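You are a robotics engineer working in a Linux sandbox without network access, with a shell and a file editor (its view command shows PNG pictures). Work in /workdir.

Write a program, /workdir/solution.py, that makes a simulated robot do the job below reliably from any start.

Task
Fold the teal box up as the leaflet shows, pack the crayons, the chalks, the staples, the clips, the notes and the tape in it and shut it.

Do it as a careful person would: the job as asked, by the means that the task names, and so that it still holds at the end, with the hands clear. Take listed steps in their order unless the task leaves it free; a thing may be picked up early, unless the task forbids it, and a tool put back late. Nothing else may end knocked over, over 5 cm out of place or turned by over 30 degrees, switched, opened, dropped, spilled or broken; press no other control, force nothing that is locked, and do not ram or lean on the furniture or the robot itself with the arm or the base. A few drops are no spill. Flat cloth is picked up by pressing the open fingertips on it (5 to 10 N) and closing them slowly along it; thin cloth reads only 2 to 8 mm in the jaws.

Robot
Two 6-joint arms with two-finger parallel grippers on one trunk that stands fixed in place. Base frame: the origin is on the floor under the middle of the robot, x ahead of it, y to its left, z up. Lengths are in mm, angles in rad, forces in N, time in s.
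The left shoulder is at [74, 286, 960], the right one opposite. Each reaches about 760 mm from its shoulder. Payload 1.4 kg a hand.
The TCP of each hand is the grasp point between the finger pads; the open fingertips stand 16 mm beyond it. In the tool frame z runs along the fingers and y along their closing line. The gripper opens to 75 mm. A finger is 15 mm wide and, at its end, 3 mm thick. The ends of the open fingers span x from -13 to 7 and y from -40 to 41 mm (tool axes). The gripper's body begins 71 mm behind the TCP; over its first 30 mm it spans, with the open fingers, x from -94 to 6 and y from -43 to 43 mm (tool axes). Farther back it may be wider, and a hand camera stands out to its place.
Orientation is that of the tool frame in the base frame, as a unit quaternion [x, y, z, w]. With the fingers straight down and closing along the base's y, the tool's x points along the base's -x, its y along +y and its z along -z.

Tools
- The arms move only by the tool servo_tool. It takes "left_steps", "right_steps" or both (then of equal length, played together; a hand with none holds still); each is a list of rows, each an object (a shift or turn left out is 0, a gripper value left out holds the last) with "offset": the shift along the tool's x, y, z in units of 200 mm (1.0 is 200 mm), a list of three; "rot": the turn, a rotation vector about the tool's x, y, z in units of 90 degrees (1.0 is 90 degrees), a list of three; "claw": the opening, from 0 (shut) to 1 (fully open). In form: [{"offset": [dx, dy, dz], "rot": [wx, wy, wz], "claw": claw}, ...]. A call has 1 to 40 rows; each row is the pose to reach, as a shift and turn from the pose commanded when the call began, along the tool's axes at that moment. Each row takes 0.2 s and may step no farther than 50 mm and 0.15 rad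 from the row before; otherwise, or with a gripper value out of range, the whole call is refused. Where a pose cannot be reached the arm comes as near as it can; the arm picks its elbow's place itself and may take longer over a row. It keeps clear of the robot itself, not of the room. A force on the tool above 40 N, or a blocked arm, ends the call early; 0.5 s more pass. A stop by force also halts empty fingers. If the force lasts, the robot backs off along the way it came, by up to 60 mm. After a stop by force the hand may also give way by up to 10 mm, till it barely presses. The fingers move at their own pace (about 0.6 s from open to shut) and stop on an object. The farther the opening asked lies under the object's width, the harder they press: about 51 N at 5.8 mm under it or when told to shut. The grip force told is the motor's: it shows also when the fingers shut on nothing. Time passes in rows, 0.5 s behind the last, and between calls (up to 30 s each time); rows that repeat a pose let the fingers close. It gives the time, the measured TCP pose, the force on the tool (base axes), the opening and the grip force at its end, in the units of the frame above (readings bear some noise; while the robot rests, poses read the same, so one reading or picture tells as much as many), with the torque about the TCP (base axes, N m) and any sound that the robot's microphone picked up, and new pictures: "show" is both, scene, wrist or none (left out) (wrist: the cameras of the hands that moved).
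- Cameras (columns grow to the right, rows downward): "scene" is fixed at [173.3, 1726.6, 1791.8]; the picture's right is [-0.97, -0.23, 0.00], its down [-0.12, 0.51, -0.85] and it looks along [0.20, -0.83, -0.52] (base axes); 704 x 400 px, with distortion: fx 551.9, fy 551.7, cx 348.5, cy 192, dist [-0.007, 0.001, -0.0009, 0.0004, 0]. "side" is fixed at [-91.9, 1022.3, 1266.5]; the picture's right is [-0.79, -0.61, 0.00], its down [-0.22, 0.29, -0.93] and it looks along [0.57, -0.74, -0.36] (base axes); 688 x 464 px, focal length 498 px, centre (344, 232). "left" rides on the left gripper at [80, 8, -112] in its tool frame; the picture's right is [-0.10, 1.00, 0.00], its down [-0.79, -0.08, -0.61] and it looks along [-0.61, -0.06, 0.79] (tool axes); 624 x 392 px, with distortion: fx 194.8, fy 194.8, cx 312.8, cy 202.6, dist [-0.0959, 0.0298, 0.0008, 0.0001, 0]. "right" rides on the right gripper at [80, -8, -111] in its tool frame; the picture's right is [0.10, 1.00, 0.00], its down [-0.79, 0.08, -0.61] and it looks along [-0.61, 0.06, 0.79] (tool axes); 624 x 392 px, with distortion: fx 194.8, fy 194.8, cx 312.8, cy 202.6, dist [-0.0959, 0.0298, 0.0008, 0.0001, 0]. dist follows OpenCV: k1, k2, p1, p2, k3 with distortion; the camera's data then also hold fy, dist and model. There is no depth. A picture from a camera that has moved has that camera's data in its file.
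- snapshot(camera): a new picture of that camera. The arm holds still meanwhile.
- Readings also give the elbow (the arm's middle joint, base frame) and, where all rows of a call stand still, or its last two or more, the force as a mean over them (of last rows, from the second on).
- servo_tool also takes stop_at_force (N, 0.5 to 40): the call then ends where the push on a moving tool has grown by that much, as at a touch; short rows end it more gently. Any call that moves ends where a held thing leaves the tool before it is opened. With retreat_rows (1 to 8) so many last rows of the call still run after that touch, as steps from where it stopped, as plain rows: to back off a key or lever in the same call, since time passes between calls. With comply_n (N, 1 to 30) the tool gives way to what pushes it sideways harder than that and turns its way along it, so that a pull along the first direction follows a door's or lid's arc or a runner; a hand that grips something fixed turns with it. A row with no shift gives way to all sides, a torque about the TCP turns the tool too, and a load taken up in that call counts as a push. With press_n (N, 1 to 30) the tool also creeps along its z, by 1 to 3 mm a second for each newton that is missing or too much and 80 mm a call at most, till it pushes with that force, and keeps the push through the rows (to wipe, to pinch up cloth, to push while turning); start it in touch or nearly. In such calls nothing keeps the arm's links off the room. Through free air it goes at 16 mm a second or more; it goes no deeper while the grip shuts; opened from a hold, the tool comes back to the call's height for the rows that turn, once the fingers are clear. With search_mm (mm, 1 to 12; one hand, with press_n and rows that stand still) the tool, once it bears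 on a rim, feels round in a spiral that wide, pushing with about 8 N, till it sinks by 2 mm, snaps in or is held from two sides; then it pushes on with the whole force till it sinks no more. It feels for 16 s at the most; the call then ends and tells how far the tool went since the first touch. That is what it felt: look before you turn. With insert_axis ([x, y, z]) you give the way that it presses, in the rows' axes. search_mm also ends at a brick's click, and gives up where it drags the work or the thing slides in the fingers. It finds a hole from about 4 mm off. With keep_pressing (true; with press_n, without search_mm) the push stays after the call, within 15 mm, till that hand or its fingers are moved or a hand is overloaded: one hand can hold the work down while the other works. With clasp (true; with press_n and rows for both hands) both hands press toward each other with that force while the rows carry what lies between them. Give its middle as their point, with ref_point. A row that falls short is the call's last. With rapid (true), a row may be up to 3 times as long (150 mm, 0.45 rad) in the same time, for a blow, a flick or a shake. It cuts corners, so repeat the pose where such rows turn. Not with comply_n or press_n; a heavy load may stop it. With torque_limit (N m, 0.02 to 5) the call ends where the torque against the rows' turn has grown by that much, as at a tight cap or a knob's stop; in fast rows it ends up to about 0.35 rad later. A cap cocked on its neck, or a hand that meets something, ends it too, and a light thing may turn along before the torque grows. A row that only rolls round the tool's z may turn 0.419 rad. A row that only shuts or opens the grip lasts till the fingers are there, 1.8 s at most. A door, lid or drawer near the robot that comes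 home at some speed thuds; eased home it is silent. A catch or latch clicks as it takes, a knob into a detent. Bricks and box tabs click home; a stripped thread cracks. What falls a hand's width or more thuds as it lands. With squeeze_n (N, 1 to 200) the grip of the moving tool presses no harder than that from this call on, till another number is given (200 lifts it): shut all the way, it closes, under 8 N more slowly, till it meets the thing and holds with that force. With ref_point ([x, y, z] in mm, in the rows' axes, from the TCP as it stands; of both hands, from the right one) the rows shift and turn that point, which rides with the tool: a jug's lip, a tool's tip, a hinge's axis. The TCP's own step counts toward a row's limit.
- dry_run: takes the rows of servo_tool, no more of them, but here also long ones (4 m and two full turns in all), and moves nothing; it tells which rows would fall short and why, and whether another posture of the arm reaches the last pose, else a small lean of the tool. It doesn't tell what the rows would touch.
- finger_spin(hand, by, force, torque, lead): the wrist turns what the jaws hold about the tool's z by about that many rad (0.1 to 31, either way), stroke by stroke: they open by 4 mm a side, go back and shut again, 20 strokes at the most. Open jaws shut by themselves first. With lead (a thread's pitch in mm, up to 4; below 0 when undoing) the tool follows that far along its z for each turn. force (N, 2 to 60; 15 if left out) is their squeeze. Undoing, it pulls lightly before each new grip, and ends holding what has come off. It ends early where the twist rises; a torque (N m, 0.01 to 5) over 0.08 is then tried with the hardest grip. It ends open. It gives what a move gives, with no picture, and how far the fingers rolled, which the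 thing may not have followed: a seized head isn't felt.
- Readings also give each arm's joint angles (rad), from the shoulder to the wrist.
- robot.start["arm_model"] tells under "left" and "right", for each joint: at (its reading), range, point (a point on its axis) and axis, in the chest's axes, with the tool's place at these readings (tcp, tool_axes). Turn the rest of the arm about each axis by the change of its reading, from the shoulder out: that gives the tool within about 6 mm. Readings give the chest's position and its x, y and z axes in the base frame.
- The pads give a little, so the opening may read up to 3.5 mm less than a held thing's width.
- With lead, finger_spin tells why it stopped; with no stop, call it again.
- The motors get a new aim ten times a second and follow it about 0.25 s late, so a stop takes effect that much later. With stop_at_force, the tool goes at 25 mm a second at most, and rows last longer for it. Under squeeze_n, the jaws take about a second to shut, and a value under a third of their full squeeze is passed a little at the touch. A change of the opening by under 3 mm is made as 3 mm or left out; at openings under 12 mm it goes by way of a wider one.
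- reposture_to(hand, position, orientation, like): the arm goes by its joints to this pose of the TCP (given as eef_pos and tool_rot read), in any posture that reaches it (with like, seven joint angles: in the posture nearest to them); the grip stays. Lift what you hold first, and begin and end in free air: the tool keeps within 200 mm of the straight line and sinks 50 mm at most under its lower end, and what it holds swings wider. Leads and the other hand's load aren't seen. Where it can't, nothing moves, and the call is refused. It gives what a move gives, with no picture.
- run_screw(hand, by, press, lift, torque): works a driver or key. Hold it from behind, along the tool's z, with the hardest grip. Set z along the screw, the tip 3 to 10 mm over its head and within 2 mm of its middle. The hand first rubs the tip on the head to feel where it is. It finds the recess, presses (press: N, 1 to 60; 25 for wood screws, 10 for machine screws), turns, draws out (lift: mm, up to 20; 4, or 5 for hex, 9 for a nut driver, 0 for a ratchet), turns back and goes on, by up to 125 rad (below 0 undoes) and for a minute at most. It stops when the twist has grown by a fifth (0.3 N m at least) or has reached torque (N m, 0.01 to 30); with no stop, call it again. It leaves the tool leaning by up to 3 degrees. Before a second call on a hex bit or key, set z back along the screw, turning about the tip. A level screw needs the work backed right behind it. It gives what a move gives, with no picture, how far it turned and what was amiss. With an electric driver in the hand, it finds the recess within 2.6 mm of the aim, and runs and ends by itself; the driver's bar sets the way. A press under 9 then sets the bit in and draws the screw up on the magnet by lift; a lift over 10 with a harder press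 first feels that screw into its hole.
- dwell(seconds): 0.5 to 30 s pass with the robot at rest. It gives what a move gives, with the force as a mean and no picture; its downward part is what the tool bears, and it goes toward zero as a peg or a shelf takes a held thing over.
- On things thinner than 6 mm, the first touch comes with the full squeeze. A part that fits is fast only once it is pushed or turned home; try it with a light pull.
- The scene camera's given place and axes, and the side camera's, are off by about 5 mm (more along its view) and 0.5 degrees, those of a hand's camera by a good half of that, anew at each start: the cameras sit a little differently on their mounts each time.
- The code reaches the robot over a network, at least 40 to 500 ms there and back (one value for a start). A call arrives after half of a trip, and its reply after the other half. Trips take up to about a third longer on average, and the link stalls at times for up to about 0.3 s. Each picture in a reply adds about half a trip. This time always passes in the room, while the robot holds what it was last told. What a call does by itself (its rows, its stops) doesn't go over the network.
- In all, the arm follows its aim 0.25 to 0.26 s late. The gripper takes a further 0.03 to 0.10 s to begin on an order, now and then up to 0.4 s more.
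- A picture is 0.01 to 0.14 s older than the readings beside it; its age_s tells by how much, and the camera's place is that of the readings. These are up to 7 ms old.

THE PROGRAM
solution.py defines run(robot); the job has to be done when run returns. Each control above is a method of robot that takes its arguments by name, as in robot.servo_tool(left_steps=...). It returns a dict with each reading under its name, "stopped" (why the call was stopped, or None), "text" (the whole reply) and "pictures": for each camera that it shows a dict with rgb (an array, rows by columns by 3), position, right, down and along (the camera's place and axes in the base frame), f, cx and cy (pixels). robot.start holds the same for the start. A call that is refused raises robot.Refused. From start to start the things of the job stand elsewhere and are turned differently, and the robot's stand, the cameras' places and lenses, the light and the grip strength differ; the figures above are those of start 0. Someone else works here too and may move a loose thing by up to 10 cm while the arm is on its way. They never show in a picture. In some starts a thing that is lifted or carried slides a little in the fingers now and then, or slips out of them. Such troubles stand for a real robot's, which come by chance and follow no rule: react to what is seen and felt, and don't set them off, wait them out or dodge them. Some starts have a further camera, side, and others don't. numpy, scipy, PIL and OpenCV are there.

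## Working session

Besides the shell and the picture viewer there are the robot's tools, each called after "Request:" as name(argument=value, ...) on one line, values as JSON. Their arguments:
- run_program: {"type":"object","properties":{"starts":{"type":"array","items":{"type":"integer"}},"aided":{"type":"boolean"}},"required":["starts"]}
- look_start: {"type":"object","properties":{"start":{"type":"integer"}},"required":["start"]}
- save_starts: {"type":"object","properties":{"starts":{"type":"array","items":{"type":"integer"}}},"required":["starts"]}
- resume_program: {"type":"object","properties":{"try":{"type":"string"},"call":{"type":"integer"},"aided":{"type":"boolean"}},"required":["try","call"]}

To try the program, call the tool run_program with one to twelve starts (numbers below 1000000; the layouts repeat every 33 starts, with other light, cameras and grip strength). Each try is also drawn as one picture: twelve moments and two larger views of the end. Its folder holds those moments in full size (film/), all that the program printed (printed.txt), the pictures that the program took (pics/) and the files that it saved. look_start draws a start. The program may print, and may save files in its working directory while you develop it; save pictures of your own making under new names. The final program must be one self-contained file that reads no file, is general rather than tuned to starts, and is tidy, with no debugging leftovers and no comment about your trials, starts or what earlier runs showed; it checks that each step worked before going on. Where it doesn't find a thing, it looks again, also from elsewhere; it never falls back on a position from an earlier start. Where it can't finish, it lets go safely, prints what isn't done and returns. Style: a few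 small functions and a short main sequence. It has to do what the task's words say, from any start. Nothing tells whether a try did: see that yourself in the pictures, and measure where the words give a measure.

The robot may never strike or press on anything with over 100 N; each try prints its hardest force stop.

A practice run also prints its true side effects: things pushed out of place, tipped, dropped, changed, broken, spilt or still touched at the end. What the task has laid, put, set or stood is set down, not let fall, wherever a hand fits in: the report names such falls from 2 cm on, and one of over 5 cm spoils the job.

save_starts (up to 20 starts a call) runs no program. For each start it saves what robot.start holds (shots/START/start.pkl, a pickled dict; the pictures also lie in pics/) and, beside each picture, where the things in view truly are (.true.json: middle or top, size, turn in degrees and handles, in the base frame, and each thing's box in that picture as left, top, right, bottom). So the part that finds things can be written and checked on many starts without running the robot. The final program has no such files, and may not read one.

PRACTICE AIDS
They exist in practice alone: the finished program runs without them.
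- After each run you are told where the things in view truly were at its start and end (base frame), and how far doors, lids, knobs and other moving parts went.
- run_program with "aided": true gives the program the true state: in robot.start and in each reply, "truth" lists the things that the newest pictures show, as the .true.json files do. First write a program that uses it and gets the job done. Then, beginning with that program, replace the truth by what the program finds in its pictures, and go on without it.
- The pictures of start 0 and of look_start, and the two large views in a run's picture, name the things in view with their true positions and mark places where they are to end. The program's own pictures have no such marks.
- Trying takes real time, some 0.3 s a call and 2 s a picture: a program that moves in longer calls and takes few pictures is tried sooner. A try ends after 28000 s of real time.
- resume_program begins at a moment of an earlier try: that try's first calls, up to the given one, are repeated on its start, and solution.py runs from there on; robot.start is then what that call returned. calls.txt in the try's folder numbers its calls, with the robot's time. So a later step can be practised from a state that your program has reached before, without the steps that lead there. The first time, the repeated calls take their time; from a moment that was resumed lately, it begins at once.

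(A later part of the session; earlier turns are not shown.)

```bash
cd /workdir; cat src/e_look.py src/e_map.py
```

```text
# ---------------------------------------------------------------- looking at the box

GLANCES = [(5, 0), (25, 0), (10, 60), (10, -60)]             # the hand's pitch and roll when it looks at the box


class Job(Rig):
    """The rig with what is known of the box and its surroundings."""

    def __init__(self, robot):
        super().__init__(robot)
        self.frame = on_table(400, 200, -90)
        self.angles = dict.fromkeys(NAMES, 0.0)
        self.things, self.misfit = {}, np.zeros(len(NAMES))
        self.edge = self.board = self.clearing = self.airspace = None

    def holds(self, arm):
        """Whether an arm has a thing in its jaws."""
        return arm.load is not None and abs(arm.opening + 1 - THINGS[arm.load].size[1]) < 6

    def local(self, arm):
        """An arm's fingertips in the box frame."""
        return inv(self.frame) @ arm.tip()

    def panel(self, name, changes={}):
        """A panel's pose in the box frame, with some angles changed."""
        return panel_frames({**self.angles, **changes})[NAMES.index(name)]

    def rim(self, changes={}):
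        return carried(panel_frames({**self.angles, **changes})[RIM_PANEL], RIM_POINT)

    def raised(self, but=(), changes={}):
        """Points on the rims of the panels that stand off the table, in the box frame."""
        wanted = (self.rim(changes)[:, 2] > 8) & ~np.isin(RIM_PANEL, [NAMES.index(name) for name in but])
        return np.vstack([self.rim(changes)[wanted][::2], -Z * 1e3])

    def travel(self, arm, target, gap=None):
        """Go to a pose, by way of a height at which the hand clears the box unless it is near."""
        top = 0 if max(apart(arm.goal, target)) < 20 else TABLE + max(self.rim()[:, 2].max(), 40) + 35
        start, end = (shift(0, 0, max(top - spot[2, 3], 0)) @ spot for spot in (arm.goal, target))
        self.play({arm: arm.line([Aim(start)], 35) + arm.swing(end, gap) + arm.line([Aim(target)], 35)})

    def aims(self, poses, gap=None, down=0):
        return [Aim(self.frame @ local, gap, -down * Z) for local in poses]

    def placed(self, aims):
        """Aims given in the box frame, for where the box now lies."""
        return [Aim(self.frame @ local, gap, self.frame[:3, :3] @ push) for local, gap, push in aims]

    def from_shoulder(self, arm, point, pitch=0, roll=0):
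        """The pose in the box frame at a point of it, leaning away from the arm's shoulder."""
        return pointing(point, heading(point - apply(inv(self.frame), arm.shoulder)), pitch, roll)


def measure(job, arm, view, guesses=({},), scores=0, tilt=1.0):
    """Fit the box to a view, which adds to the scores of the guesses at its angles; gives them if it shows well."""
    pivot, place, unsure = job.local(arm)[:3, 3], place_of(job.frame), list(guesses[0])
    loose = {name: 4 if name in unsure else 2 for name in NAMES if name in unsure or 4 < abs(job.angles[name]) != 90}
    for patch in (patch for name in THINGS for patch in patches(view, name)):
        view.hide(patch, 4)
    for attempt in range(2):
        if attempt:
            around = itertools.product(range(-120, 121, 30), range(-120, 121, 30), range(-36, 37, 12))
            place = search_box([view], job.angles, place + np.array(list(around)))[0]
        frame = fit_box(view, on_table(*place), job.angles, {}, (24, 16, 8), pivot, tilt, unsure)[0]
        frame, angles, _, _ = fit_box(view, frame, job.angles, loose, (8, 4), pivot, tilt, unsure)
        total = scores + (evidence(view, frame, angles, guesses) if unsure else np.zeros(1))
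        angles.update(guesses[total.argmax()])
        frame, angles, spread, share = fit_box(view, on_table(*place_of(frame)), angles, loose, (8, 6, 4, 2), pivot, tilt)
        wrong, seen = Coverage(view, frame, angles).mismatch(angles)
        if share - 4 * wrong / seen > 0.55 and spread[3:6].max() < 4:
            job.frame, job.angles = frame, angles
            return total
    panels, _, pixels, normals = visible_rim(view, inv(view.pose) @ frame @ panel_frames(angles))
    job.misfit += np.bincount(panels, 1.0 - 2 * teal_edges(view, pixels, normals, 2)[1], len(NAMES))


def viewpoint(job, arm, guesses, visited):
    """A new pose of the hand from which much of the box shows, and the rim of the panel in question tells its angle."""
    name = next(iter(guesses[0]), 'floor')
    middle = job.rim()[np.isin(RIM_PANEL, NAMES.index(name))].mean(0) * [0.8, 0.8, 0]
    height = max(job.rim(guess)[:, 2].max() for guess in (guesses[0], guesses[len(guesses) // 2], guesses[-1])) + 60
    poses = job.frame @ np.array([job.from_shoulder(arm, middle + [x, y, max(height, 140 + 12 * len(visited))], pitch, roll)
                                  for x in (-90, 0, 90) for y in (-90, 0, 90) for pitch, roll in GLANCES])
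    bent = panel_frames({**job.angles, name: job.angles[name] + 8 * (name != 'floor')})

    def worth(hand):
        camera, eye = inv(hand @ arm.mount) @ job.frame, apply(inv(job.frame) @ hand, arm.mount[:3, 3])
        panels, flat, pixels, normals = visible_rim(arm.lens, camera @ panel_frames(job.angles))
        shifts = abs(((arm.lens.project(carried((camera @ bent)[panels], flat)) - pixels) * normals).sum(1))
        likeness = max([(unit(eye - middle) @ unit(before - middle)) for before in visited], default=0)
        return (np.sqrt(np.minimum(shifts[panels == NAMES.index(name)] / 4, 1).sum()) + 0.3 * np.sqrt(len(panels))
                - apart(arm.goal, hand)[1] / 100 - 60 * max(likeness - 0.88, 0)), eye

    hardship = strain(arm.room(poses)) + 3 * intrusion(job, poses)
    best = max(poses[hardship <= hardship.min() + 6], key=lambda hand: worth(hand)[0])
    visited.append(worth(best)[1])
    return best


def examine(job, arm, guesses=({},), patient=True):
    """Look from one place after another till the box shows, and two pictures or more agree on a guess at its angles."""
    scores, shown, visited = np.zeros(len(guesses)), 0, []
    firsts = np.array([next(iter(guess.values()), 0) for guess in guesses])
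    job.angles.update(guesses[len(guesses) // 2])
    job.misfit = np.zeros(len(NAMES))
    for attempt in range(6):
        job.travel(arm, viewpoint(job, arm, guesses, visited))
        total = measure(job, arm, job.picture(arm), guesses, scores)
        if total is not None:
            scores, shown = total, shown + 1
            rivals = scores[abs(firsts - firsts[scores.argmax()]) > 10]
            trace(job, None, f'evidence {firsts[scores.argmax()]:.0f} by {scores.max() - rivals.max(initial=-999):.0f}')
            if not len(rivals) or shown > 1 and scores.max() - rivals.max() > 20:
                return
        elif attempt == 2 and patient and not shown:
            name = NAMES[job.misfit[1:].argmax() + 1]
            examine(job, arm, outcomes(job, name, -48 * ('ear' in name), 108), False)
            if name in guesses[0]:
                return
    require(shown, 'the box was lost from sight')


def outcomes(job, name, low, high):
    """Guesses at a panel's angle.  A side that was pressed far over has pushed its unfolded ears outward."""
    ears = [ear for ear in NAMES if PANELS[ear][0] == name and name in SIDES and job.angles[ear] < 8]
    return [{name: angle, **dict.fromkeys(ears, splay)} for angle in np.arange(low, high + 1, 4.0)
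            for splay in ((0, -12, -24, -36, -48) if ears and angle > 74 else (0,))]


def look(job, arm):
    """Measure the box from where the hand is, or else from above; tells by how much it was off there."""
    here, before = arm.goal[:3, 3], job.frame
    if measure(job, arm, job.picture(arm)) is None:
        examine(job, arm)
    return norm(apply(job.frame @ inv(before), here) - here)


def hover(job, arm, local, gap, height=60):
    """Bring the hand over a pose in the box frame, measuring the box from there till it stays put."""
    for _ in range(4):
        job.travel(arm, job.frame @ shift(0, 0, height) @ local, gap)
        if look(job, arm) < 12:
            return job.travel(arm, job.frame @ shift(0, 0, height) @ local, gap)
    raise Failed('the box does not lie still')


def park(job, arm):
    if apart(arm.goal, arm.parked)[0] > 20:
        job.travel(arm, arm.parked)


def recover(job):
    """After a stop: let go of the box, raise the hands that are near it, and tell each arm its pose anew."""
    for arm in job.arms:
        rise = max(TABLE + 150 - arm.goal[2, 3], 0)
        for aims in ([Aim(None, 0 if job.holds(arm) else min(arm.opening + 25, JAWS))] * 3, [Aim(shift(0, 0, rise) @ arm.goal)]):
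            with contextlib.suppress(Stopped):
                if rise or job.holds(arm):
                    job.move(arm, aims, squeeze_n=GRIP if job.holds(arm) else 200)
    for arm in job.arms:
        try:
            job.anchor(arm)
        except job.robot.Refused:
            with contextlib.suppress(Stopped, job.robot.Refused):
                park(job, arm)
                job.anchor(arm)


def find_blank(job):
    """Find the flat blank in the first pictures, or else in new ones from above the table."""
    pictures = job.robot.start['pictures']
    views = [arm.view(pictures[arm.name]) for arm in job.arms]
    views += [View(picture) for name, picture in pictures.items() if name not in ('left', 'right')]
    places = list(itertools.product(range(250, 650, 50), range(-400, 500, 50), range(0, 360, 20)))
    for yaw in (-25, 0, -50, None):
        place, cover = search_box(views, job.angles, places)
        if cover > 0.4:
            job.frame = on_table(*place)
            return
        if yaw is not None:
            job.travel(job.left, pointing(job.left.shoulder + apply(turn(Z, yaw), [330, 0, 40]), yaw, 25))
            views = [job.picture(job.left)]
    raise Failed('the box was not found')


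def calibrate(job):
    """Learn both cameras' mounts and both arms' joint offsets from pictures of the flat blank."""
    seen = []
    for arm, side in zip(job.arms, (1, -1)):
        views = []
        for back, height, pitch, roll in ((0, 170, 15, 0), (20, 110, 10, 60), (0, 100, 40, 10), (60, 120, 10, -60)):
            point = np.maximum(job.frame[:3, 3], [400, -np.inf, 0]) + Z * height
            point = apply(inv(job.frame), point + back * unit((arm.shoulder - point) * [1, 1, 0]))
            job.travel(arm, job.frame @ job.from_shoulder(arm, point, pitch, roll * side), JAWS)
            views.append(job.picture(arm))
            if measure(job, arm, views[-1], tilt=4) is not None:
                seen.append((arm, arm.read, inv(job.frame) @ views[-1].pose, place_of(job.frame)))
                job.frame = on_table(*place_of(job.frame))
        arm.fit_mount(views)
        park(job, arm)
    if any(sum(sight[0] is arm for sight in seen) < 2 for arm in job.arms):
        return False

    def misses(x):
        job.left.offsets, job.right.offsets = x[:6] / 20, x[6:12] / 20
        pairs = [(arm.tip(read), on_table(*x[12:]) @ camera @ inv(arm.mount)) for arm, read, camera, _ in seen]
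        return np.concatenate([x[:12]] + [np.r_[(a - b)[:3, 3], 200 * rotvec(a[:3, :3] @ b[:3, :3].T)] for a, b in pairs])

    best = least_squares(misses, np.r_[np.zeros(12), seen[0][3]], loss='soft_l1', f_scale=2).x
    job.frame, worst = on_table(*best[12:]), abs(misses(best)[12:]).max()
    for arm in job.arms:
        arm.goal = arm.tip(arm.joints)
    return worst < 6
# ---------------------------------------------------------------- the table

MAP_CORNER, MAP_CELL, MAP_SHAPE = np.array([0, -600]), 4, (250, 350)
MAP_POINTS = np.dstack([*np.indices(MAP_SHAPE) * MAP_CELL + MAP_CORNER[:, None, None], np.full(MAP_SHAPE, TABLE)])


def survey(job):
    """Pictures of the whole table, from high above it."""
    views = []
    for arm, looks in ((job.left, ((40, 25), (0, 0), (-15, 30))), (job.right, ((30, 0), (10, 30), (-20, 20)))):
        for yaw, pitch in looks:
            job.travel(arm, pointing(arm.shoulder + apply(turn(Z, yaw), [260 + 3 * pitch, 0, 40]), yaw, pitch), JAWS)
            views.append(job.picture(arm))
        park(job, arm)
    return views


def bare(view):
    """Where a picture shows something like the bare table: grey, bright and smooth."""
    shade = cv2.GaussianBlur(np.log(view.value + 0.1), (0, 0), 1.2)
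    return (view.colour < 0.1) & (view.value > 0.6) & (np.hypot(*np.gradient(shade)) < 0.017)


def poll(views, masks):
    """For each spot of the table, the views' votes for and against its lying in their masks; near ones weigh most."""
    votes = np.zeros(MAP_SHAPE)
    for view, mask in zip(views, masks):
        points = apply(inv(view.pose), MAP_POINTS)
        weight = (unit(points)[..., 2] > 0.45) / norm(points, axis=-1) ** 2
        votes += weight * sample(np.where(mask, 1.0, -1.0) * view.clear, view.project(points), 0)
    return votes


def distances(mask):
    """How far each spot of the table is from those in a mask."""
    return cv2.distanceTransform(np.uint8(~mask), cv2.DIST_L2, 5) * MAP_CELL


def map_table(job, views):
    """Find the table's front edge, and how far each spot is from all that stands round the box and from the leaflet."""
    votes = poll(views, map(bare, views))
    off_card = distances(owners(apply(inv(job.frame), MAP_POINTS).reshape(-1, 3)).reshape(MAP_SHAPE) < 255)
    share = ((votes > 0) & (off_card > 14)).sum(1) / np.maximum(((votes != 0) & (off_card > 14)).sum(1), 20)
    job.edge = MAP_POINTS[np.argmax(np.convolve(share > 0.5, np.ones(10), 'valid') == 10), 0, 0] - MAP_CELL
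    free = (votes > 0) | (off_card <= 14) | (MAP_POINTS[..., 0] < job.edge + 28)
    free = distances(distances(~free) > 28) <= 28
    free = distances(distances(free) > 10) > 10
    parts = cv2.connectedComponents(np.uint8(free), connectivity=4)[1]
    drawings = distances((poll(views, [view.teal for view in views]) > 0) & (off_card > 35) & (MAP_POINTS[..., 0] > job.edge))
    job.clearing, job.airspace = distances(parts != parts[0, 0]), distances((parts != parts[0, 0]) & (drawings < 160))


def on_map(image, points):
    return map_coordinates(image, np.moveaxis(points[..., :2] - MAP_CORNER, -1, 0) / MAP_CELL, order=1, mode='nearest')


def intrusion(job, poses):
    """By how much the hand comes too near to the leaflet, which leans back, in each of these poses."""
    balls = spots_at(poses, [(-44, 0, -185), (-60, 0, -115), (80, 0, -130), (-30, 0, -70)])
    return np.maximum([105, 65, 50, 55] - on_map(job.airspace, balls - 0.45 * X * (balls[..., 2:] - TABLE)), 0).max(-1)
```

```bash
cd /workdir; cat src/f_plan.py
```

```text
# ---------------------------------------------------------------- choosing how to work, and where

# Ways to do a step: for each, its data, the hand's poses in the box frame and a penalty.  The footing must lie on
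# the table.  Where the step takes two hands, the other one presses the box down at one of the held points, or goes
# through one of the held sets of poses.  The working hand bears down with the given force.
Ways = collections.namedtuple('Ways', 'options poses penalties footing held down', defaults=(None, 0))

HOLD = 16
LEANS = np.array([turn(X, tilt) @ turn(Y, -pitch) @ turn(Z, roll)
                  for tilt in (0, -20, 20) for roll in (0, -45, 45) for pitch in (10, 25, 40)])
CELL, CELLS = np.array([25, 30, 15]), np.array([41, 45, 24])     # the grid of places (x, y, yaw) for the box


def clearance(poses, gap, points):
    """How far the hand stays from these points, and its body from the table, in each pose in the box frame."""
    parts = hand_parts(gap)
    room = spots_at(poses, np.vstack([parts[0][4:], parts[1][4:], *parts[2:]]))[..., 2].min(-1)
    local = (points - poses[..., None, :3, 3]) @ poses[..., :3, :3]
    for part in parts:
        faces = np.unique(ConvexHull(part).equations.round(3), axis=0)
        room = np.minimum(room, (local @ faces[:, :3].T + faces[:, 3]).max(-1).min(-1))
    return room


def strain(room):
    return 40 * np.maximum(0.3 - room, 0) + 1e3 * np.maximum(0.08 - room, 0)


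def arms_apart(first, second):
    """The room between two arms; the last but two axes of their balls list poses, of which any two may meet."""
    radii = [np.tile(RADII[:balls.shape[-2]], balls.shape[-3]) for balls in (first, second)]
    a, b = (np.float32(balls).reshape(*balls.shape[:-3], -1, 3) for balls in (first, second))
    squares = (a * a).sum(-1)[..., None] + (b * b).sum(-1)[..., None, :] - 2 * a @ np.swapaxes(b, -1, -2)
    return ((np.sqrt(abs(squares)) - radii[1]).min(-1) - radii[0]).min(-1)


def holds(arm, frames, held, leans):
    """Sets of poses in which an arm could hold the box, for each of the frames."""
    if held.ndim > 2:
        return frames[:, None, None] @ held
    spots = spots_at(frames, held)
    out = unit((spots - arm.shoulder) * [1, 1, 0])
    poses = np.tile(np.eye(4), (*spots.shape[:2], 1, 1))
    poses[..., :3, :] = np.stack([-out, np.cross(Z, out), 0 * out - Z, spots], -1)
    return (poses[:, :, None] @ leans).reshape(len(frames), -1, 1, 4, 4)


def holding(job, arm, spots):
    """The cost of each of these sets of poses for the holding arm, and its balls there."""
    joints = arm.solve(spots)[0]
    own = strain(arm.room(spots, HOLD).min(-1)) + 25 * (1 + spots[..., -1, 2, 2]) + 3 * intrusion(job, spots).max(-1)
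    return own, np.concatenate([arm.balls(joints), arm.balls(joints, -HOLD * Z)], -3)


def jostling(between):
    return 0.5 * np.maximum(45 - between, 0) + 2 * np.maximum(18 - between, 0)


def costs(job, ways, frames):
    """The cost of each way for each arm, with the box in each of these frames."""
    poses = frames[:, None, None] @ ways.poses
    overhang = np.maximum(job.edge - spots_at(frames, ways.footing)[..., 0].min(1), 0)
    table = np.stack([strain(arm.room(poses, ways.down).min(2)) for arm in job.arms], 1) + ways.penalties
    reach = np.stack([norm(poses[..., :2, 3] - arm.shoulder[:2], axis=-1).max(2) for arm in job.arms], 1)
    table += np.maximum(reach - 450, 0) / 6 + 5 * overhang[:, None, None] + 3 * intrusion(job, poses).max(2)[:, None]
    for own, worker, holder in zip(np.swapaxes(table, 0, 1), job.arms, job.arms[::-1]) if ways.held is not None else ():
        hopeful = own <= np.minimum(own.min(1, keepdims=True) + 15, max(own.min() + 15, 60))
        places, index = np.unique(np.nonzero(hopeful)[0], return_inverse=True)
        extra, balls = holding(job, holder, holds(holder, frames[places], ways.held, LEANS[:3]))
        theirs = worker.balls(worker.solve(poses[hopeful][:, [0, len(ways.poses[0]) // 2, -1]])[0])
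        own[hopeful] += (extra[index] + jostling(arms_apart(balls[index, ..., :10, :], theirs[:, None, :, :10]))).min(1)
        own[~hopeful] += 300
    return table


def choose(job, ways):
    """The best arm and way where the box lies; the other arm is parked."""
    table = costs(job, ways, job.frame[None])[0]
    arm, way = np.unravel_index(table.argmin(), table.shape)
    park(job, job.arms[1 - arm])
    trace(job, job.arms[arm], f'choose {table.min():.0f}')
    return job.arms[arm], ways.options[way]


def coming(arm, poses):
    """The arm's balls on its way from where it is parked to just over each of these poses."""
    start, ends = arm.solve(arm.parked)[0], arm.solve(shift(0, 0, 70) @ poses)[0]
    return arm.balls(start + (ends[..., None, :] - start) * np.array([[0.4], [0.6], [0.8], [1]]))


def best_hold(job, worker, aims, held, obstacles):
    """The other hand's hold that keeps best away from the obstacles and from the worker: its cost and its poses."""
    arm, (poses, _, pushes) = job.other(worker), map(np.array, zip(*job.placed(aims)))
    spots, joints = holds(arm, job.frame[None], held, LEANS)[0], worker.solve(poses)[0]
    own, balls = holding(job, arm, spots)
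    theirs = np.vstack([coming(worker, poses[0]), worker.balls(joints, pushes), worker.balls(joints)])
    hands = np.minimum(arms_apart(balls, theirs), arms_apart(coming(arm, spots[:, 0]), theirs[-1:]))
    walls = clearance(inv(job.frame) @ spots[:, 0], 0, obstacles)
    total = own + jostling(hands) + 4 * np.maximum(12 - walls, 0)
    best = total.argmin()
    return total[best], inv(job.frame) @ spots[best], f'hands {hands[best]:.0f} walls {walls[best]:.0f} own {own[best]:.0f}'


def choose_pair(job, ways, path, obstacles):
    """The best working arm and way for two hands, given the aims of a way, and the other hand's poses; parks the worker."""
    table, plans = costs(job, ways._replace(held=None), job.frame[None])[0], []
    for arm, way in zip(*np.unravel_index(np.argsort(table, None)[:12], table.shape)):
        if not plans or table[arm, way] < min(plan[0] for plan in plans) - 5:
            cost, spots, note = best_hold(job, job.arms[arm], path(ways.options[way]), ways.held, obstacles)
            plans.append((table[arm, way] + cost, job.arms[arm], ways.options[way], spots, note))
    cost, arm, option, spots, note = min(plans, key=lambda plan: plan[0])
    trace(job, arm, f'choose hold {spots[0, :3, 3].round()} cost {cost:.0f} {note}')
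    park(job, arm)
    return arm, option, spots


def press(job, arm, spot, gap=None, force=HOLD):
    """Come down gently on a spot of the box and bear on it."""
    job.move(arm, job.aims([shift(0, 0, 13) @ spot], gap), squeeze_n=200)
    job.move(arm, job.aims([shift(0, 0, -3) @ spot] * 2) + job.aims([spot], down=force), step=1.7)


def hold_floor(job, ways, path, height, force=HOLD):
    """Press the floor down with one hand and bring the other over the start of its path; gives that arm and its way."""
    arm, option, (spot,) = choose_pair(job, ways, path, job.raised())
    hover(job, job.other(arm), spot, 0, 70)
    press(job, job.other(arm), spot, 0, force)
    start = path(option)[0]
    job.travel(arm, job.frame @ shift(0, 0, height) @ start.pose, start.gap)
    measure(job, arm, job.picture(arm))
    return arm, option


def lift_off(job, arm):
    job.move(arm, [Aim(), Aim(shift(0, 0, 8) @ arm.goal), Aim(shift(0, 0, 100) @ arm.goal)])


def pinch(point, direction, flip):
    """The jaws across the flat card, their tips at this point of it and pointing this way along it."""
    along = np.r_[cos_sin(direction), 0]
    return pose(np.array([np.cross(flip * Z, along), flip * Z, along]).T, [*point, CARD / 2])


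def side_grips(job, rows, pitches, depth):
    """Grips from above on the sides that stand up, and their penalties."""
    sides = {name: sign for name, sign in (('left side', -1), ('right side', 1)) if job.angles[name] > 50}
    grips = np.array([job.panel(name) @ pinch((sign * (152 - depth), y), 90 + sign * 90 + pitch, flip)
                      for name, sign in sides.items() for y in rows for pitch in pitches for flip in (1, -1)])
    return grips, 3 * np.maximum(8 - clearance(grips, 24, job.raised(sides)), 0)


def grasp(job, arm, grip, gap, force):
    """Close the jaws on a standing panel."""
    hover(job, arm, grip @ shift(0, 0, -45), gap, 25)
    job.move(arm, job.aims([grip @ shift(0, 0, -45), grip]), step=12)
    job.move(arm, job.aims([grip] * 4, 0), squeeze_n=force)
    if arm.opening < 0.8:
        raise Stopped


def release(job, arm, gap):
    back = arm.goal @ shift(0, 0, -45)
    job.move(arm, [Aim()] * 2 + [Aim(None, gap)] * 3 + [Aim(back), Aim(shift(0, 0, 45) @ back)], squeeze_n=200)


def crowding(job, frames):
    """By how much the box comes too near to other things, or to the robot, in each of these frames."""
    rim = spots_at(frames, job.rim()[::6])
    return np.maximum(12 - np.minimum(on_map(job.clearing, rim), rim[..., 0] - 100).min(-1), 0)


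def carry(job, arm, grip, route):
    """Take the box by a side and slide it along a route."""
    park(job, job.other(arm))
    grasp(job, arm, grip, 30, 30)
    job.move(arm, [Aim(shift(0, 0, 4) @ frame @ grip) for frame in route] + [Aim(route[-1] @ grip)], step=15)
    job.frame = route[-1]
    release(job, arm, 30)
    look(job, arm)


def free_places(job):
    """The cells of the grid round the box through which it may slide, its own first, and the frames there."""
    cells = np.indices(CELLS).reshape(3, -1).T
    places = place_of(job.frame) + ((cells + CELLS // 2) % CELLS - CELLS // 2) * CELL
    near = (abs(places[:, :2] - [job.edge + 180, 210]) < [150, 290]).all(1) | (cells == 0).all(1)
    frames = np.array([on_table(*place) for place in places[near]])
    middles = spots_at(frames, [job.rim().mean(0)])[:, 0, 0]
    free = (crowding(job, frames) <= crowding(job, frames[0]) + 1) & (middles >= min(job.edge + 65, middles[0]))
    return cells[near][free], frames[free]


def slides(job, frames, pairs, grips, penalties):
    """The least effort of sliding the box from the first frame to each, and the step before on that way.

    Nodes number the frames: first with the box let go, then for each grip of each arm.
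    """
    poses, count = frames[:, None] @ grips, len(frames)
    tolls = np.hstack([strain(arm.room(poses) - intrusion(job, poses) / 50) for arm in job.arms])
    usable, (a, b) = tolls < 45, pairs.T
    (pair, hand), (place, grip) = np.nonzero(usable[a] & usable[b]), np.nonzero(usable)
    lengths = 0.7 * norm(np.c_[(frames[a] - frames[b])[:, :2, 3] / 30, (frames[a] - frames[b])[:, :2, 0] * 4], axis=1)
    efforts = np.r_[lengths[pair] + tolls[a[pair], hand] / 15, 3 + np.tile(penalties, 2)[grip] / 2 + tolls[usable] / 6]
    ends = np.r_[a[pair] + count * (hand + 1), place], np.r_[b[pair] + count * (hand + 1), place + count * (grip + 1)]
    return dijkstra(coo_matrix((efforts, ends), 2 * [count + tolls.size]), False, 0, True)


def plan_carries(job, steps, limit, urgent):
    """The carries that take the box to the best place for these steps, and the cost of the urgent ones there."""
    (cells, frames), (grips, penalties) = free_places(job), side_grips(job, (-25, 25), range(-30, 31, 15), 28)
    pairs = cKDTree(cells, boxsize=CELLS).query_pairs(1.5, output_type='ndarray')
    efforts, before = slides(job, frames, pairs, grips, penalties + 15 * (1 + grips[:, 2, 2]))
    count = len(frames)
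    each, wanted = np.full((len(steps), count), 1e3), np.nonzero(np.isfinite(efforts[:count]))[0]
    for row, ways in zip(each, steps):
        for batch in np.array_split(wanted, len(wanted) // 200 + 1):
            row[batch] = costs(job, ways, frames[batch]).min((1, 2))
        wanted = wanted[each[0, wanted] <= each[0].min() + 100]
    worst = each[:urgent].max(0)
    around = np.bincount(pairs.ravel(), np.minimum(worst, 150)[pairs[:, ::-1].ravel()] - 40, count) / 18
    target = (worst + np.minimum(each, 2 * limit).sum(0) + 0.2 * around + efforts[:count] + 5 * crowding(job, frames)).argmin()
    nodes = [target]
    while nodes[0]:
        nodes.insert(0, before[nodes[0]])
    hops = [(divmod(hand - 1, len(grips)), np.array(list(part)) % count)
            for hand, part in itertools.groupby(nodes, lambda node: node // count) if hand]
    trace(job, job.left, f'arrange {worst[0]:.0f} -> {place_of(frames[target]).round()} {each[:, target].round()} hops {[(arm, len(p)) for (arm, _), p in hops]}')
    return [(job.arms[arm], grips[grip], frames[route]) for (arm, grip), route in hops], worst[target]


def arrange(job, steps, limit=18, urgent=1):
    """Unless the urgent first of these steps go well where the box lies, slide it to where all of them go best."""
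    enough = limit
    for _ in range(3):
        here = max(costs(job, ways, job.frame[None]).min() for ways in steps[:urgent])
        if here <= enough or max(map(job.angles.get, SIDES)) <= 50:
            return
        carries, there = plan_carries(job, steps, limit, urgent)
        for details in carries if there < here - 10 else ():
            carry(job, *details)
        enough = max(limit, there + 20)


def attempt(job, step, *details):
    """Do a step; if a move of it is cut short, get the hands free."""
    try:
        step(*details)
    except Stopped:
        recover(job)


def review(job, guesses):
    """Find out with the nearer hand's camera which of the guesses at the box's angles has come true."""
    arm = min(job.arms, key=lambda arm: norm(job.local(arm)[:3, 3]))
    park(job, job.other(arm))
    examine(job, arm, guesses)
    mark(job)


def work_on(job, name, wanted, step, tries, gain=60):
    """Repeat a step till a panel rests at the wanted angle or beyond, looking after each time; tells whether it does."""
    for _ in range(tries):
        if job.angles[name] >= wanted:
            break
        attempt(job, step)
        before = job.angles[name]
        review(job, outcomes(job, name, max(before - 12, -60 * ('ear' in name)), min(before + gain, 108)))
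    return job.angles[name] >= wanted
```

```bash
cd /workdir; cat src/g_fold.py src/h_tray.py
```

```text
# ---------------------------------------------------------------- creasing a flap with one hand

LEAN, NIP = 50, 9


class Crease:
    """A way for the jaws to stand across a hinge: one finger on the flat card, the other beyond the flap's edge."""

    def __init__(self, name, along, flip, pitch):
        _, self.outward, distance, outline = PANELS[name]
        self.length = max(np.dot(outline, self.outward[:2])) - distance
        self.force = 2.1 * np.ptp(np.dot(outline, np.cross(Z, self.outward)[:2])) / self.length
        self.hinge = self.outward * distance + abs(np.cross(Z, self.outward)) * along
        self.name, self.flip, self.pitch = name, flip, pitch

    def pose(self, inside, lean, gap, height=0):
        """The inner fingertip this far inside the hinge, the hand leaning inward over it."""
        cos, sin = cos_sin(lean)
        span, across = self.outward * cos + Z * sin, self.flip * np.cross(self.outward, Z)
        along = self.outward * sin - Z * cos
        axes = np.array([across, np.cross(along, across), along]).T @ turn(Y, -self.pitch)[:3, :3]
        corner = axes[:, 0] * (5 if self.pitch > 0 else -7 if self.pitch < 0 else 0)
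        return pose(axes, self.hinge - self.outward * inside + Z * (CARD + height) + span * gap / 2 - corner)

    def stance(self, inside, angle, depth):
        """The lean and the gap at which the outer finger holds the flap at this angle, its edge that far up the pad."""
        cos, sin = cos_sin(angle)
        edge = np.array([inside + self.length * cos, self.length * sin - CARD / 2])
        face = edge - 9 * np.array([cos, sin]) + CARD / 2 * np.array([sin, -cos])
        lean = heading(edge) - np.degrees(np.arcsin(min(depth / norm(edge), 1)))
        lean = np.clip(min(max(lean, angle - 90), heading(face)), -3, LEAN)
        crossing = (inside * sin + CARD) / np.sin(np.radians(angle - lean)) if angle > 90 + lean else 0
        return lean, max(edge @ cos_sin(lean), crossing)


def crease_ways(job, name):
    middle = 200 if 'wing' in name else 0
    options = [Crease(name, middle + along, flip, pitch)
               for along in (-16, 16) for flip in (1, -1) for pitch in range(-15, 36, 5)]
    poses = np.array([[way.pose(20, lean, 50) for lean in (-3, LEAN)] for way in options])
    free = clearance(poses, 50, job.raised([name, *(other for other in NAMES if PANELS[other][0] == name)])).min(1)
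    footing = [way.hinge + way.outward * reach for way in (options[0], options[-1]) for reach in (15, -60)]
    return Ways(options, poses, [abs(way.pitch) for way in options] + 10 * np.maximum(10 - free, 0), footing, down=27)


def stand(job, arm, way, inside, lean, gap, force):
    """Set the inner finger down on the card and press."""
    hover(job, arm, way.pose(inside, lean, gap), gap, 45)
    press(job, arm, way.pose(inside, lean, gap), gap, force)


def let_go(job, arm, way, inside, held, free):
    """Let the flap spring back, going from one lean and gap to another about the inner finger, and lift the hand off."""
    stances = np.linspace(held, free, 6)[1:]
    job.move(arm, [Aim(job.frame @ way.pose(inside, lean, gap), gap, -6 * Z) for lean, gap in stances])
    job.move(arm, job.aims([way.pose(inside, *free, height) for height in (0, 6, 70)]))


def pry(job, arm, way, extra, down=25):
    """Break a flat flap's crease: nip its cut edge against the finger on the card and rock the hand inward."""
    away = unit((way.hinge - apply(inv(job.frame), arm.shoulder)) * [1, 1, 0]) @ way.outward
    gap, lean = way.length + NIP + 5.5, -4 - 4 * max(away, 0) - extra       # the load tips the hand away from the shoulder
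    stand(job, arm, way, NIP, lean, gap, down)
    job.move(arm, job.aims([way.pose(NIP, lean, gap - 5)] * 6, 0, down), squeeze_n=22)
    job.move(arm, job.aims([way.pose(NIP, lean, gap - 6) for lean in np.linspace(lean + 8, 32, 5)], 0, down))
    job.move(arm, job.aims([way.pose(NIP, LEAN, gap - 7)], 0, down), squeeze_n=2 * way.force)
    trace(job, arm, f'pry {away:.1f} {lean:.0f}')
    let_go(job, arm, way, NIP, (LEAN, gap - 7), (10, JAWS))


def flatten(job, arm, way, inside, seconds, force=28):
    """With the outer fingertip on the flap that leans far over, press it down onto the card and let it up again."""
    def aim(angle, force):
        cos, sin = cos_sin(angle)
        radius = min(way.length - 7, inside * cos_sin(48)[1] / cos_sin(228 - angle)[1])
        tip = radius * np.array([cos, sin]) + CARD / 2 * np.array([sin, -cos - 1]) + [inside, 0]
        return job.placed([Aim(way.pose(inside, heading(tip), norm(tip)), norm(tip), -force * (Z + way.outward / 4))])[0]

    job.move(arm, [aim(angle, force) for angle in (138, 144, 150, 156, 162, 168, 174, 174, 174)], step=8, squeeze_n=200)
    job.wait(seconds)
    trace(job, arm, 'flat')
    job.move(arm, [aim(angle, force) for angle, force in ((165, 20), (150, 14), (135, 12))], step=8)


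def fold_over(job, arm, way, most, seconds=0, down=24):
    """Stand one finger on the card and carry the raised flap over with the other, like a pair of compasses."""
    start = job.angles[way.name]
    depth = 12 if start > 50 else min(way.length * cos_sin(start)[1], 30)
    inside = max(spot for spot in range(10, int(way.length) + 7) if way.stance(spot, start, depth)[1] < JAWS - 7)
    lean, gap = way.stance(inside, start, depth)
    most = min(most, LEAN + np.degrees(np.arccos(max((4 - inside * cos_sin(LEAN)[0]) / way.length, -1))))
    stand(job, arm, way, inside, lean, JAWS, down)
    stances = [(lean, gap)] * 4 + [way.stance(inside, angle, depth) for angle in np.r_[start:most:6, [most] * 3]]
    job.move(arm, [Aim(job.frame @ way.pose(inside, lean, gap), max(gap - 4, 0), -down * Z)
                   for lean, gap in stances], squeeze_n=2.5 * way.force)
    trace(job, arm, f'fold {inside} {most:.0f} {stances[-1][0]:.0f} {stances[-1][1]:.0f}')
    if seconds:
        flatten(job, arm, way, inside, seconds)
    let_go(job, arm, way, inside, stances[-1], (max(lean, 3), JAWS))


def crease(job, name, wanted, later=(), tries=9):
    """Bend a flap of the flat card so far over that it comes to rest at the wanted angle."""
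    def step():
        arrange(job, [crease_ways(job, flap) for flap in (name, *later)])
        arm, way = choose(job, crease_ways(job, name))
        trace(job, arm, f'choose way {way.flip} {way.pitch}')
        if job.angles[name] < 8:
            pry(job, arm, way, next(extras))
        elif job.angles[name] <= 50:
            fold_over(job, arm, way, 117)
        else:
            fold_over(job, arm, way, 132 if wanted > 75 else 126, 0 if wanted < 75 else 12)

    extras = itertools.cycle((0, 2.5, -2))
    return work_on(job, name, wanted, step, tries)
# ---------------------------------------------------------------- ears and walls

FINGERTIPS = np.array([(x, y, z) for xs, half, z in (((-7, 5), 3, 0), ((-28, 5), 8.7, -30)) for x in xs for y in (-half, half)])


def floor_points(rows):
    return np.array([(x, y, CARD) for x in (-55, 0, 55) for y in rows])


def behind_ear(job, name, yaw, angle):
    """The pose in which the shut fingertips touch the back of an ear at this angle, leaning so that they alone do."""
    side, outward = PANELS[name][:2]
    ear = job.panel(name, {name: angle, side: 90})
    ahead, hand = ear[:3, 2], pointing((0, 0, 0), yaw)
    reaches = apply(hand, FINGERTIPS) @ ahead
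    hand = turn(np.cross(ahead, Z), heading([30, reaches[4:].max() - reaches[:4].max() + 2])) @ hand
    corners = apply(hand, FINGERTIPS[:4])
    middle = corners.mean(0)
    height = np.interp(angle, (0, 60), (8.5, 17)) + middle[2] - corners[:, 2].min()
    depth = ((corners - middle) @ ahead).max()
    return shift(*apply(ear, (106.5 + height) * PANELS[side][1] + 113 * outward - depth * Z) - middle) @ hand


def ear_ways(job, name):
    """Hands for sweeping an ear.  They must touch it low down at first, or the side leans over and the ear jams."""
    yaws = range(0, 360, 20)
    poses = np.array([[behind_ear(job, name, yaw, angle) for angle in (-68, -20, 30, 90, 145)] for yaw in yaws])
    free = clearance(poses, 0, job.raised([name])).min(1)
    penalties = 60 * (1 + poses[:, :, 2, 2]).mean(1) + 2 * np.maximum(5 - free, 0)
    return Ways(yaws, poses, penalties, floor_points([-40, 40]), floor_points(-PANELS[name][1][1] * np.array([0, 42])))


def fold_ear(job, name, later=()):
    """Sweep an ear in with the shut fingertips, while the other hand holds the floor."""
    def sweep(yaw):
        start = job.angles[name]
        return [Aim(behind_ear(job, name, yaw, angle), 0, job.panel(name, {name: angle})[:3, 2] * np.clip((angle - start) / 10, 0, 1.8))
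                for angle in np.linspace(start - 24, ends[0], 18)]

    def step():
        ways = ear_ways(job, name)
        arrange(job, [ways, *later], 25)
        arm, yaw = hold_floor(job, ways, sweep, 70)
        aims = job.placed(sweep(yaw))
        job.move(arm, aims + aims[-1:] * 2, step=15)
        trace(job, arm, f'ear {yaw} {job.local(arm)[:3, 2].round(1)} {job.local(arm)[:3, 0].round(1)}')
        ends.pop(0)
        back = job.aims([behind_ear(job, name, yaw, angle) for angle in range(130, 49, -20)])
        job.move(arm, back + [Aim(shift(0, 0, 70) @ back[-1].pose)])
        park(job, arm)
        lift_off(job, job.other(arm))

    ends = [145, 151, 157, 160, 160]
    require(work_on(job, name, 66, step, 5, 160), f'the {name} would not fold')


def tipped(wall, angle):
    """The tray's pose when tipped over a wall's hinge."""
    outward = PANELS[wall][1]
    return turn(np.cross(Z, outward), angle, 74 * outward)


def tip_ways(job, wall, most):
    outward = PANELS[wall][1]
    grips, penalties = side_grips(job, outward[1] * np.array([20, 33, 46]), range(-40, 41, 10), 36)
    poses = np.array([tipped(wall, angle) for angle in np.linspace(0, most, 4)]) @ grips[:, None]
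    beyond = job.raised()[(job.raised() @ outward > 120) | (job.raised()[:, 2] < 0)]
    penalties += 2 * np.maximum(12 - clearance(poses[:, -1], 0, beyond), 0) + 8 - grips[:, :3, 3] @ outward / 6
    return Ways(grips, poses, penalties, [(x, outward[1] * y, 0) for x in (-70, 70) for y in (0, 145)], down=5)


def raise_wall(job, wall, most, later=()):
    """Take the tray by a side and tip it over a wall's hinge, so that the table bends the wall up."""
    def step():
        arrange(job, [tip_ways(job, wall, most), *later])
        arm, grip = choose(job, tip_ways(job, wall, most))
        grasp(job, arm, grip, 26, 200)
        route = [tipped(wall, angle) @ grip for angle in np.linspace(0, most, 13)]
        job.move(arm, job.aims(route + route[-1:] * 3, 0, 5))
        trace(job, arm, 'tip')
        job.move(arm, job.aims(route[::-2], 0, 2) + job.aims([grip]))
        release(job, arm, 34)

    require(work_on(job, wall, 22, step, 4), f'the {wall} would not rise')


# The front flap's way over the ears: the angles of its three creases, the hand's lean and gap, the push in and up.
# The wall is eased back before the flap comes down, so that the ears which it drove inward lie against it again.
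RAISING = [(90, 20, 9, 8, 55, 8, -6), (91, 36, 9, 8, 55, 6, -8), (86, 48, 9, 8, 55, 1, -10), (86, 68, 9, 5, 55, 0, -11),
           (88, 88, 10, 0, 55, 0, -12)]
CURLING = [(91, 90, 25, 0, 44, -1, -16), (91, 85, 50, 0, 30, 0, -14), (91, 80, 80, 0, 14, 0, -10), (90, 90, 90, 0, 9, 0, -5)]
# For a flap that is bent already: the outer fingertip's y and z, the hand's lean and gap, the push in and up.
PROPPING = [(-128, 26, 35, 72, 0, 0), (-100, 28, 35, 72, 1, 0), (-78, 36, 35, 72, 9, 0), (-78, 36, 33, 50, 7, -4),
            (-78, 35, 20, 44, 4, -10), (-79, 34, 8, 44, 1, -13)]
FLAP = ['front wall', 'wall top', 'inner wall']
HANDS = list(itertools.product((1, -1), (0, 10, 20)))        # which way round the hand is, and its lean along the wall


def behind_flap(job, hand, wall, top, fold, lean, gap):
    """The pose with the inner fingertip behind the front flap's end, at these angles of its creases."""
    flip, pitch = hand
    edge = apply(job.panel('inner wall', dict(zip(FLAP, (wall, top, fold)))), [-20 * flip, -169, 0])
    cos, sin = cos_sin(max(wall + top + fold, 100 - lean))
    tip = np.maximum(edge + 11 * np.array([0, cos, -sin]) - Y * 3 * (wall + top + fold < 190), [-np.inf, -np.inf, 0])
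    return pointing(tip, 90, lean, 90 * flip) @ turn(Y, -pitch) @ shift(0, -flip * gap / 2, 0)


def before_wall(hand, y, z, lean, gap):
    """The pose with the outer fingertip at a point in front of the wall."""
    flip, pitch = hand
    return pointing([-20 * flip, y, z], 90, lean, 90 * flip) @ turn(Y, -pitch) @ shift(0, flip * gap / 2, 0)


def astride(hand, rock=0):
    """The pose with the jaws deep down on both sides of the double wall."""
    flip, pitch = hand
    return pointing([-10 * flip, -68, 16], 90, 0, 90 * flip) @ turn(Y, -pitch) @ turn(Y, -rock, -15 * Z)


def roll_path(job, hand):
    """The aims that take the front flap from where it stands to where it is shut."""
    wall, top, fold = (job.angles[name] for name in FLAP)
    rows = [(max(wall, 30), top, fold, 10, 55, -2, 0), (max(70, wall), top + 5, fold + 4, 10, 55, 4, -1), *RAISING, *CURLING]
    aims = [Aim(behind_flap(job, hand, *row[:5]), row[4], (0, *row[5:])) for row in rows]
    propping = [Aim(before_wall(hand, *row[:4]), row[3], (0, *row[4:])) for row in PROPPING]
    return aims if top + fold < 30 else propping + aims[-len(CURLING):]


def roll_ways(job):
    rolling = np.array([[roll_path(job, hand)[index].pose for index in (0, 2, -4)] for hand in HANDS])
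    held = np.array([(x, y, CARD) for x in (-45, 0, 45) for y in (30, 55)])
    return Ways(HANDS, np.hstack([rolling, rock_ways().poses]), [5 - pitch / 4 for _, pitch in HANDS],
                floor_points([-74, 55]), held, 16)


def rock_ways():
    poses = np.array([[astride(hand, -12), astride(hand, 12)] for hand in HANDS])
    return Ways(HANDS, poses, [pitch / 4 for _, pitch in HANDS], floor_points([-74, 55]), down=21)


def top_ways():
    spots = np.array([turn(Y, tilt, np.array([0, -66, 50])) @ pointing([0, -66, 50], 90, 4, roll)
                      for tilt in range(-30, 31, 10) for roll in (0, 180)])
    return Ways(spots, spots[:, None], 60 * (1 + spots[:, 2, 2]), floor_points([-74, 0]), down=22)


def rock_in(job, arm, hand):
    """Squeeze the double wall and rock it downward, so that its tabs find their slots."""
    job.move(arm, job.aims([astride(hand)] * 6, 0), squeeze_n=24)
    rocks = [astride(hand, rock) for rock in (0, 12, -12, 12, -12, 12, -12, 0) for _ in range(3)]
    job.move(arm, job.aims(rocks, 0, 21), step=10)
    trace(job, arm, 'rocked')
    job.move(arm, job.aims([astride(hand)] * 2) + job.aims([astride(hand)] * 4 + [shift(0, 0, 90) @ astride(hand)], 50),
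             squeeze_n=200)


def roll_flap(job):
    """Roll the front flap over the ears with one finger and squeeze it shut against the other."""
    arrange(job, [roll_ways(job), top_ways()], 25)
    arm, hand = hold_floor(job, roll_ways(job), lambda hand: roll_path(job, hand), 45, 21)
    job.move(job.other(arm), [Aim(None, None, job.frame[:3, :3] @ [0, -3, -21])])
    aims = job.placed(roll_path(job, hand))
    for part in (aims[:-7], aims[-7:-5], aims[-5:-4], aims[-4:-2], aims[-2:] + [aims[-1]._replace(gap=0)] * 4):
        job.move(arm, part + part[-1:], step=5, squeeze_n=200)
        trace(job, arm, 'roll')
    if 7 < arm.opening < 12:
        job.angles.update(dict.fromkeys([*FLAP, *SIDES, 'left front ear', 'right front ear'], 90))
        job.move(arm, [Aim(None, 20)] * 3 + job.aims([astride(hand)]), step=8)
        lift_off(job, job.other(arm))
        park(job, job.other(arm))
        return rock_in(job, arm, hand)
    job.move(arm, [Aim(None, 55)] * 3 + job.aims([shift(0, -10, 90) @ astride(hand)]), step=8)
    park(job, arm)
    lift_off(job, job.other(arm))


def seat_wall(job):
    """Press the double wall down on its top."""
    arrange(job, [top_ways()])
    arm, spot = choose(job, top_ways())
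    hover(job, arm, spot, 0, 80)
    press(job, arm, spot, 0, 22)
    trace(job, arm, 'top')
    job.move(arm, job.aims([spot, shift(0, 0, 80) @ spot]))


def lock_wall(job):
    """Make the double front wall and work it down till its tabs click home."""
    for _ in range(5):
        if job.angles['inner wall'] != 90:
            attempt(job, roll_flap, job)
        if job.angles['inner wall'] != 90:
            review(job, [dict(zip(FLAP, (wall, top, fold))) for wall in range(20, 96, 8)
                         for top in range(0, 91, 10) for fold in (top / 4, 45)])
    require(job.angles['inner wall'] == 90, 'the front flap would not go over the ears')
    for _ in range(5):
        mark(job)
        seat_wall(job)
        if job.clicks:
            return
        arm, hand = choose(job, rock_ways())
        hover(job, arm, astride(hand), 40)
        job.move(arm, job.aims([astride(hand)]), step=8)
        rock_in(job, arm, hand)
    raise Failed('the front wall would not lock')
```

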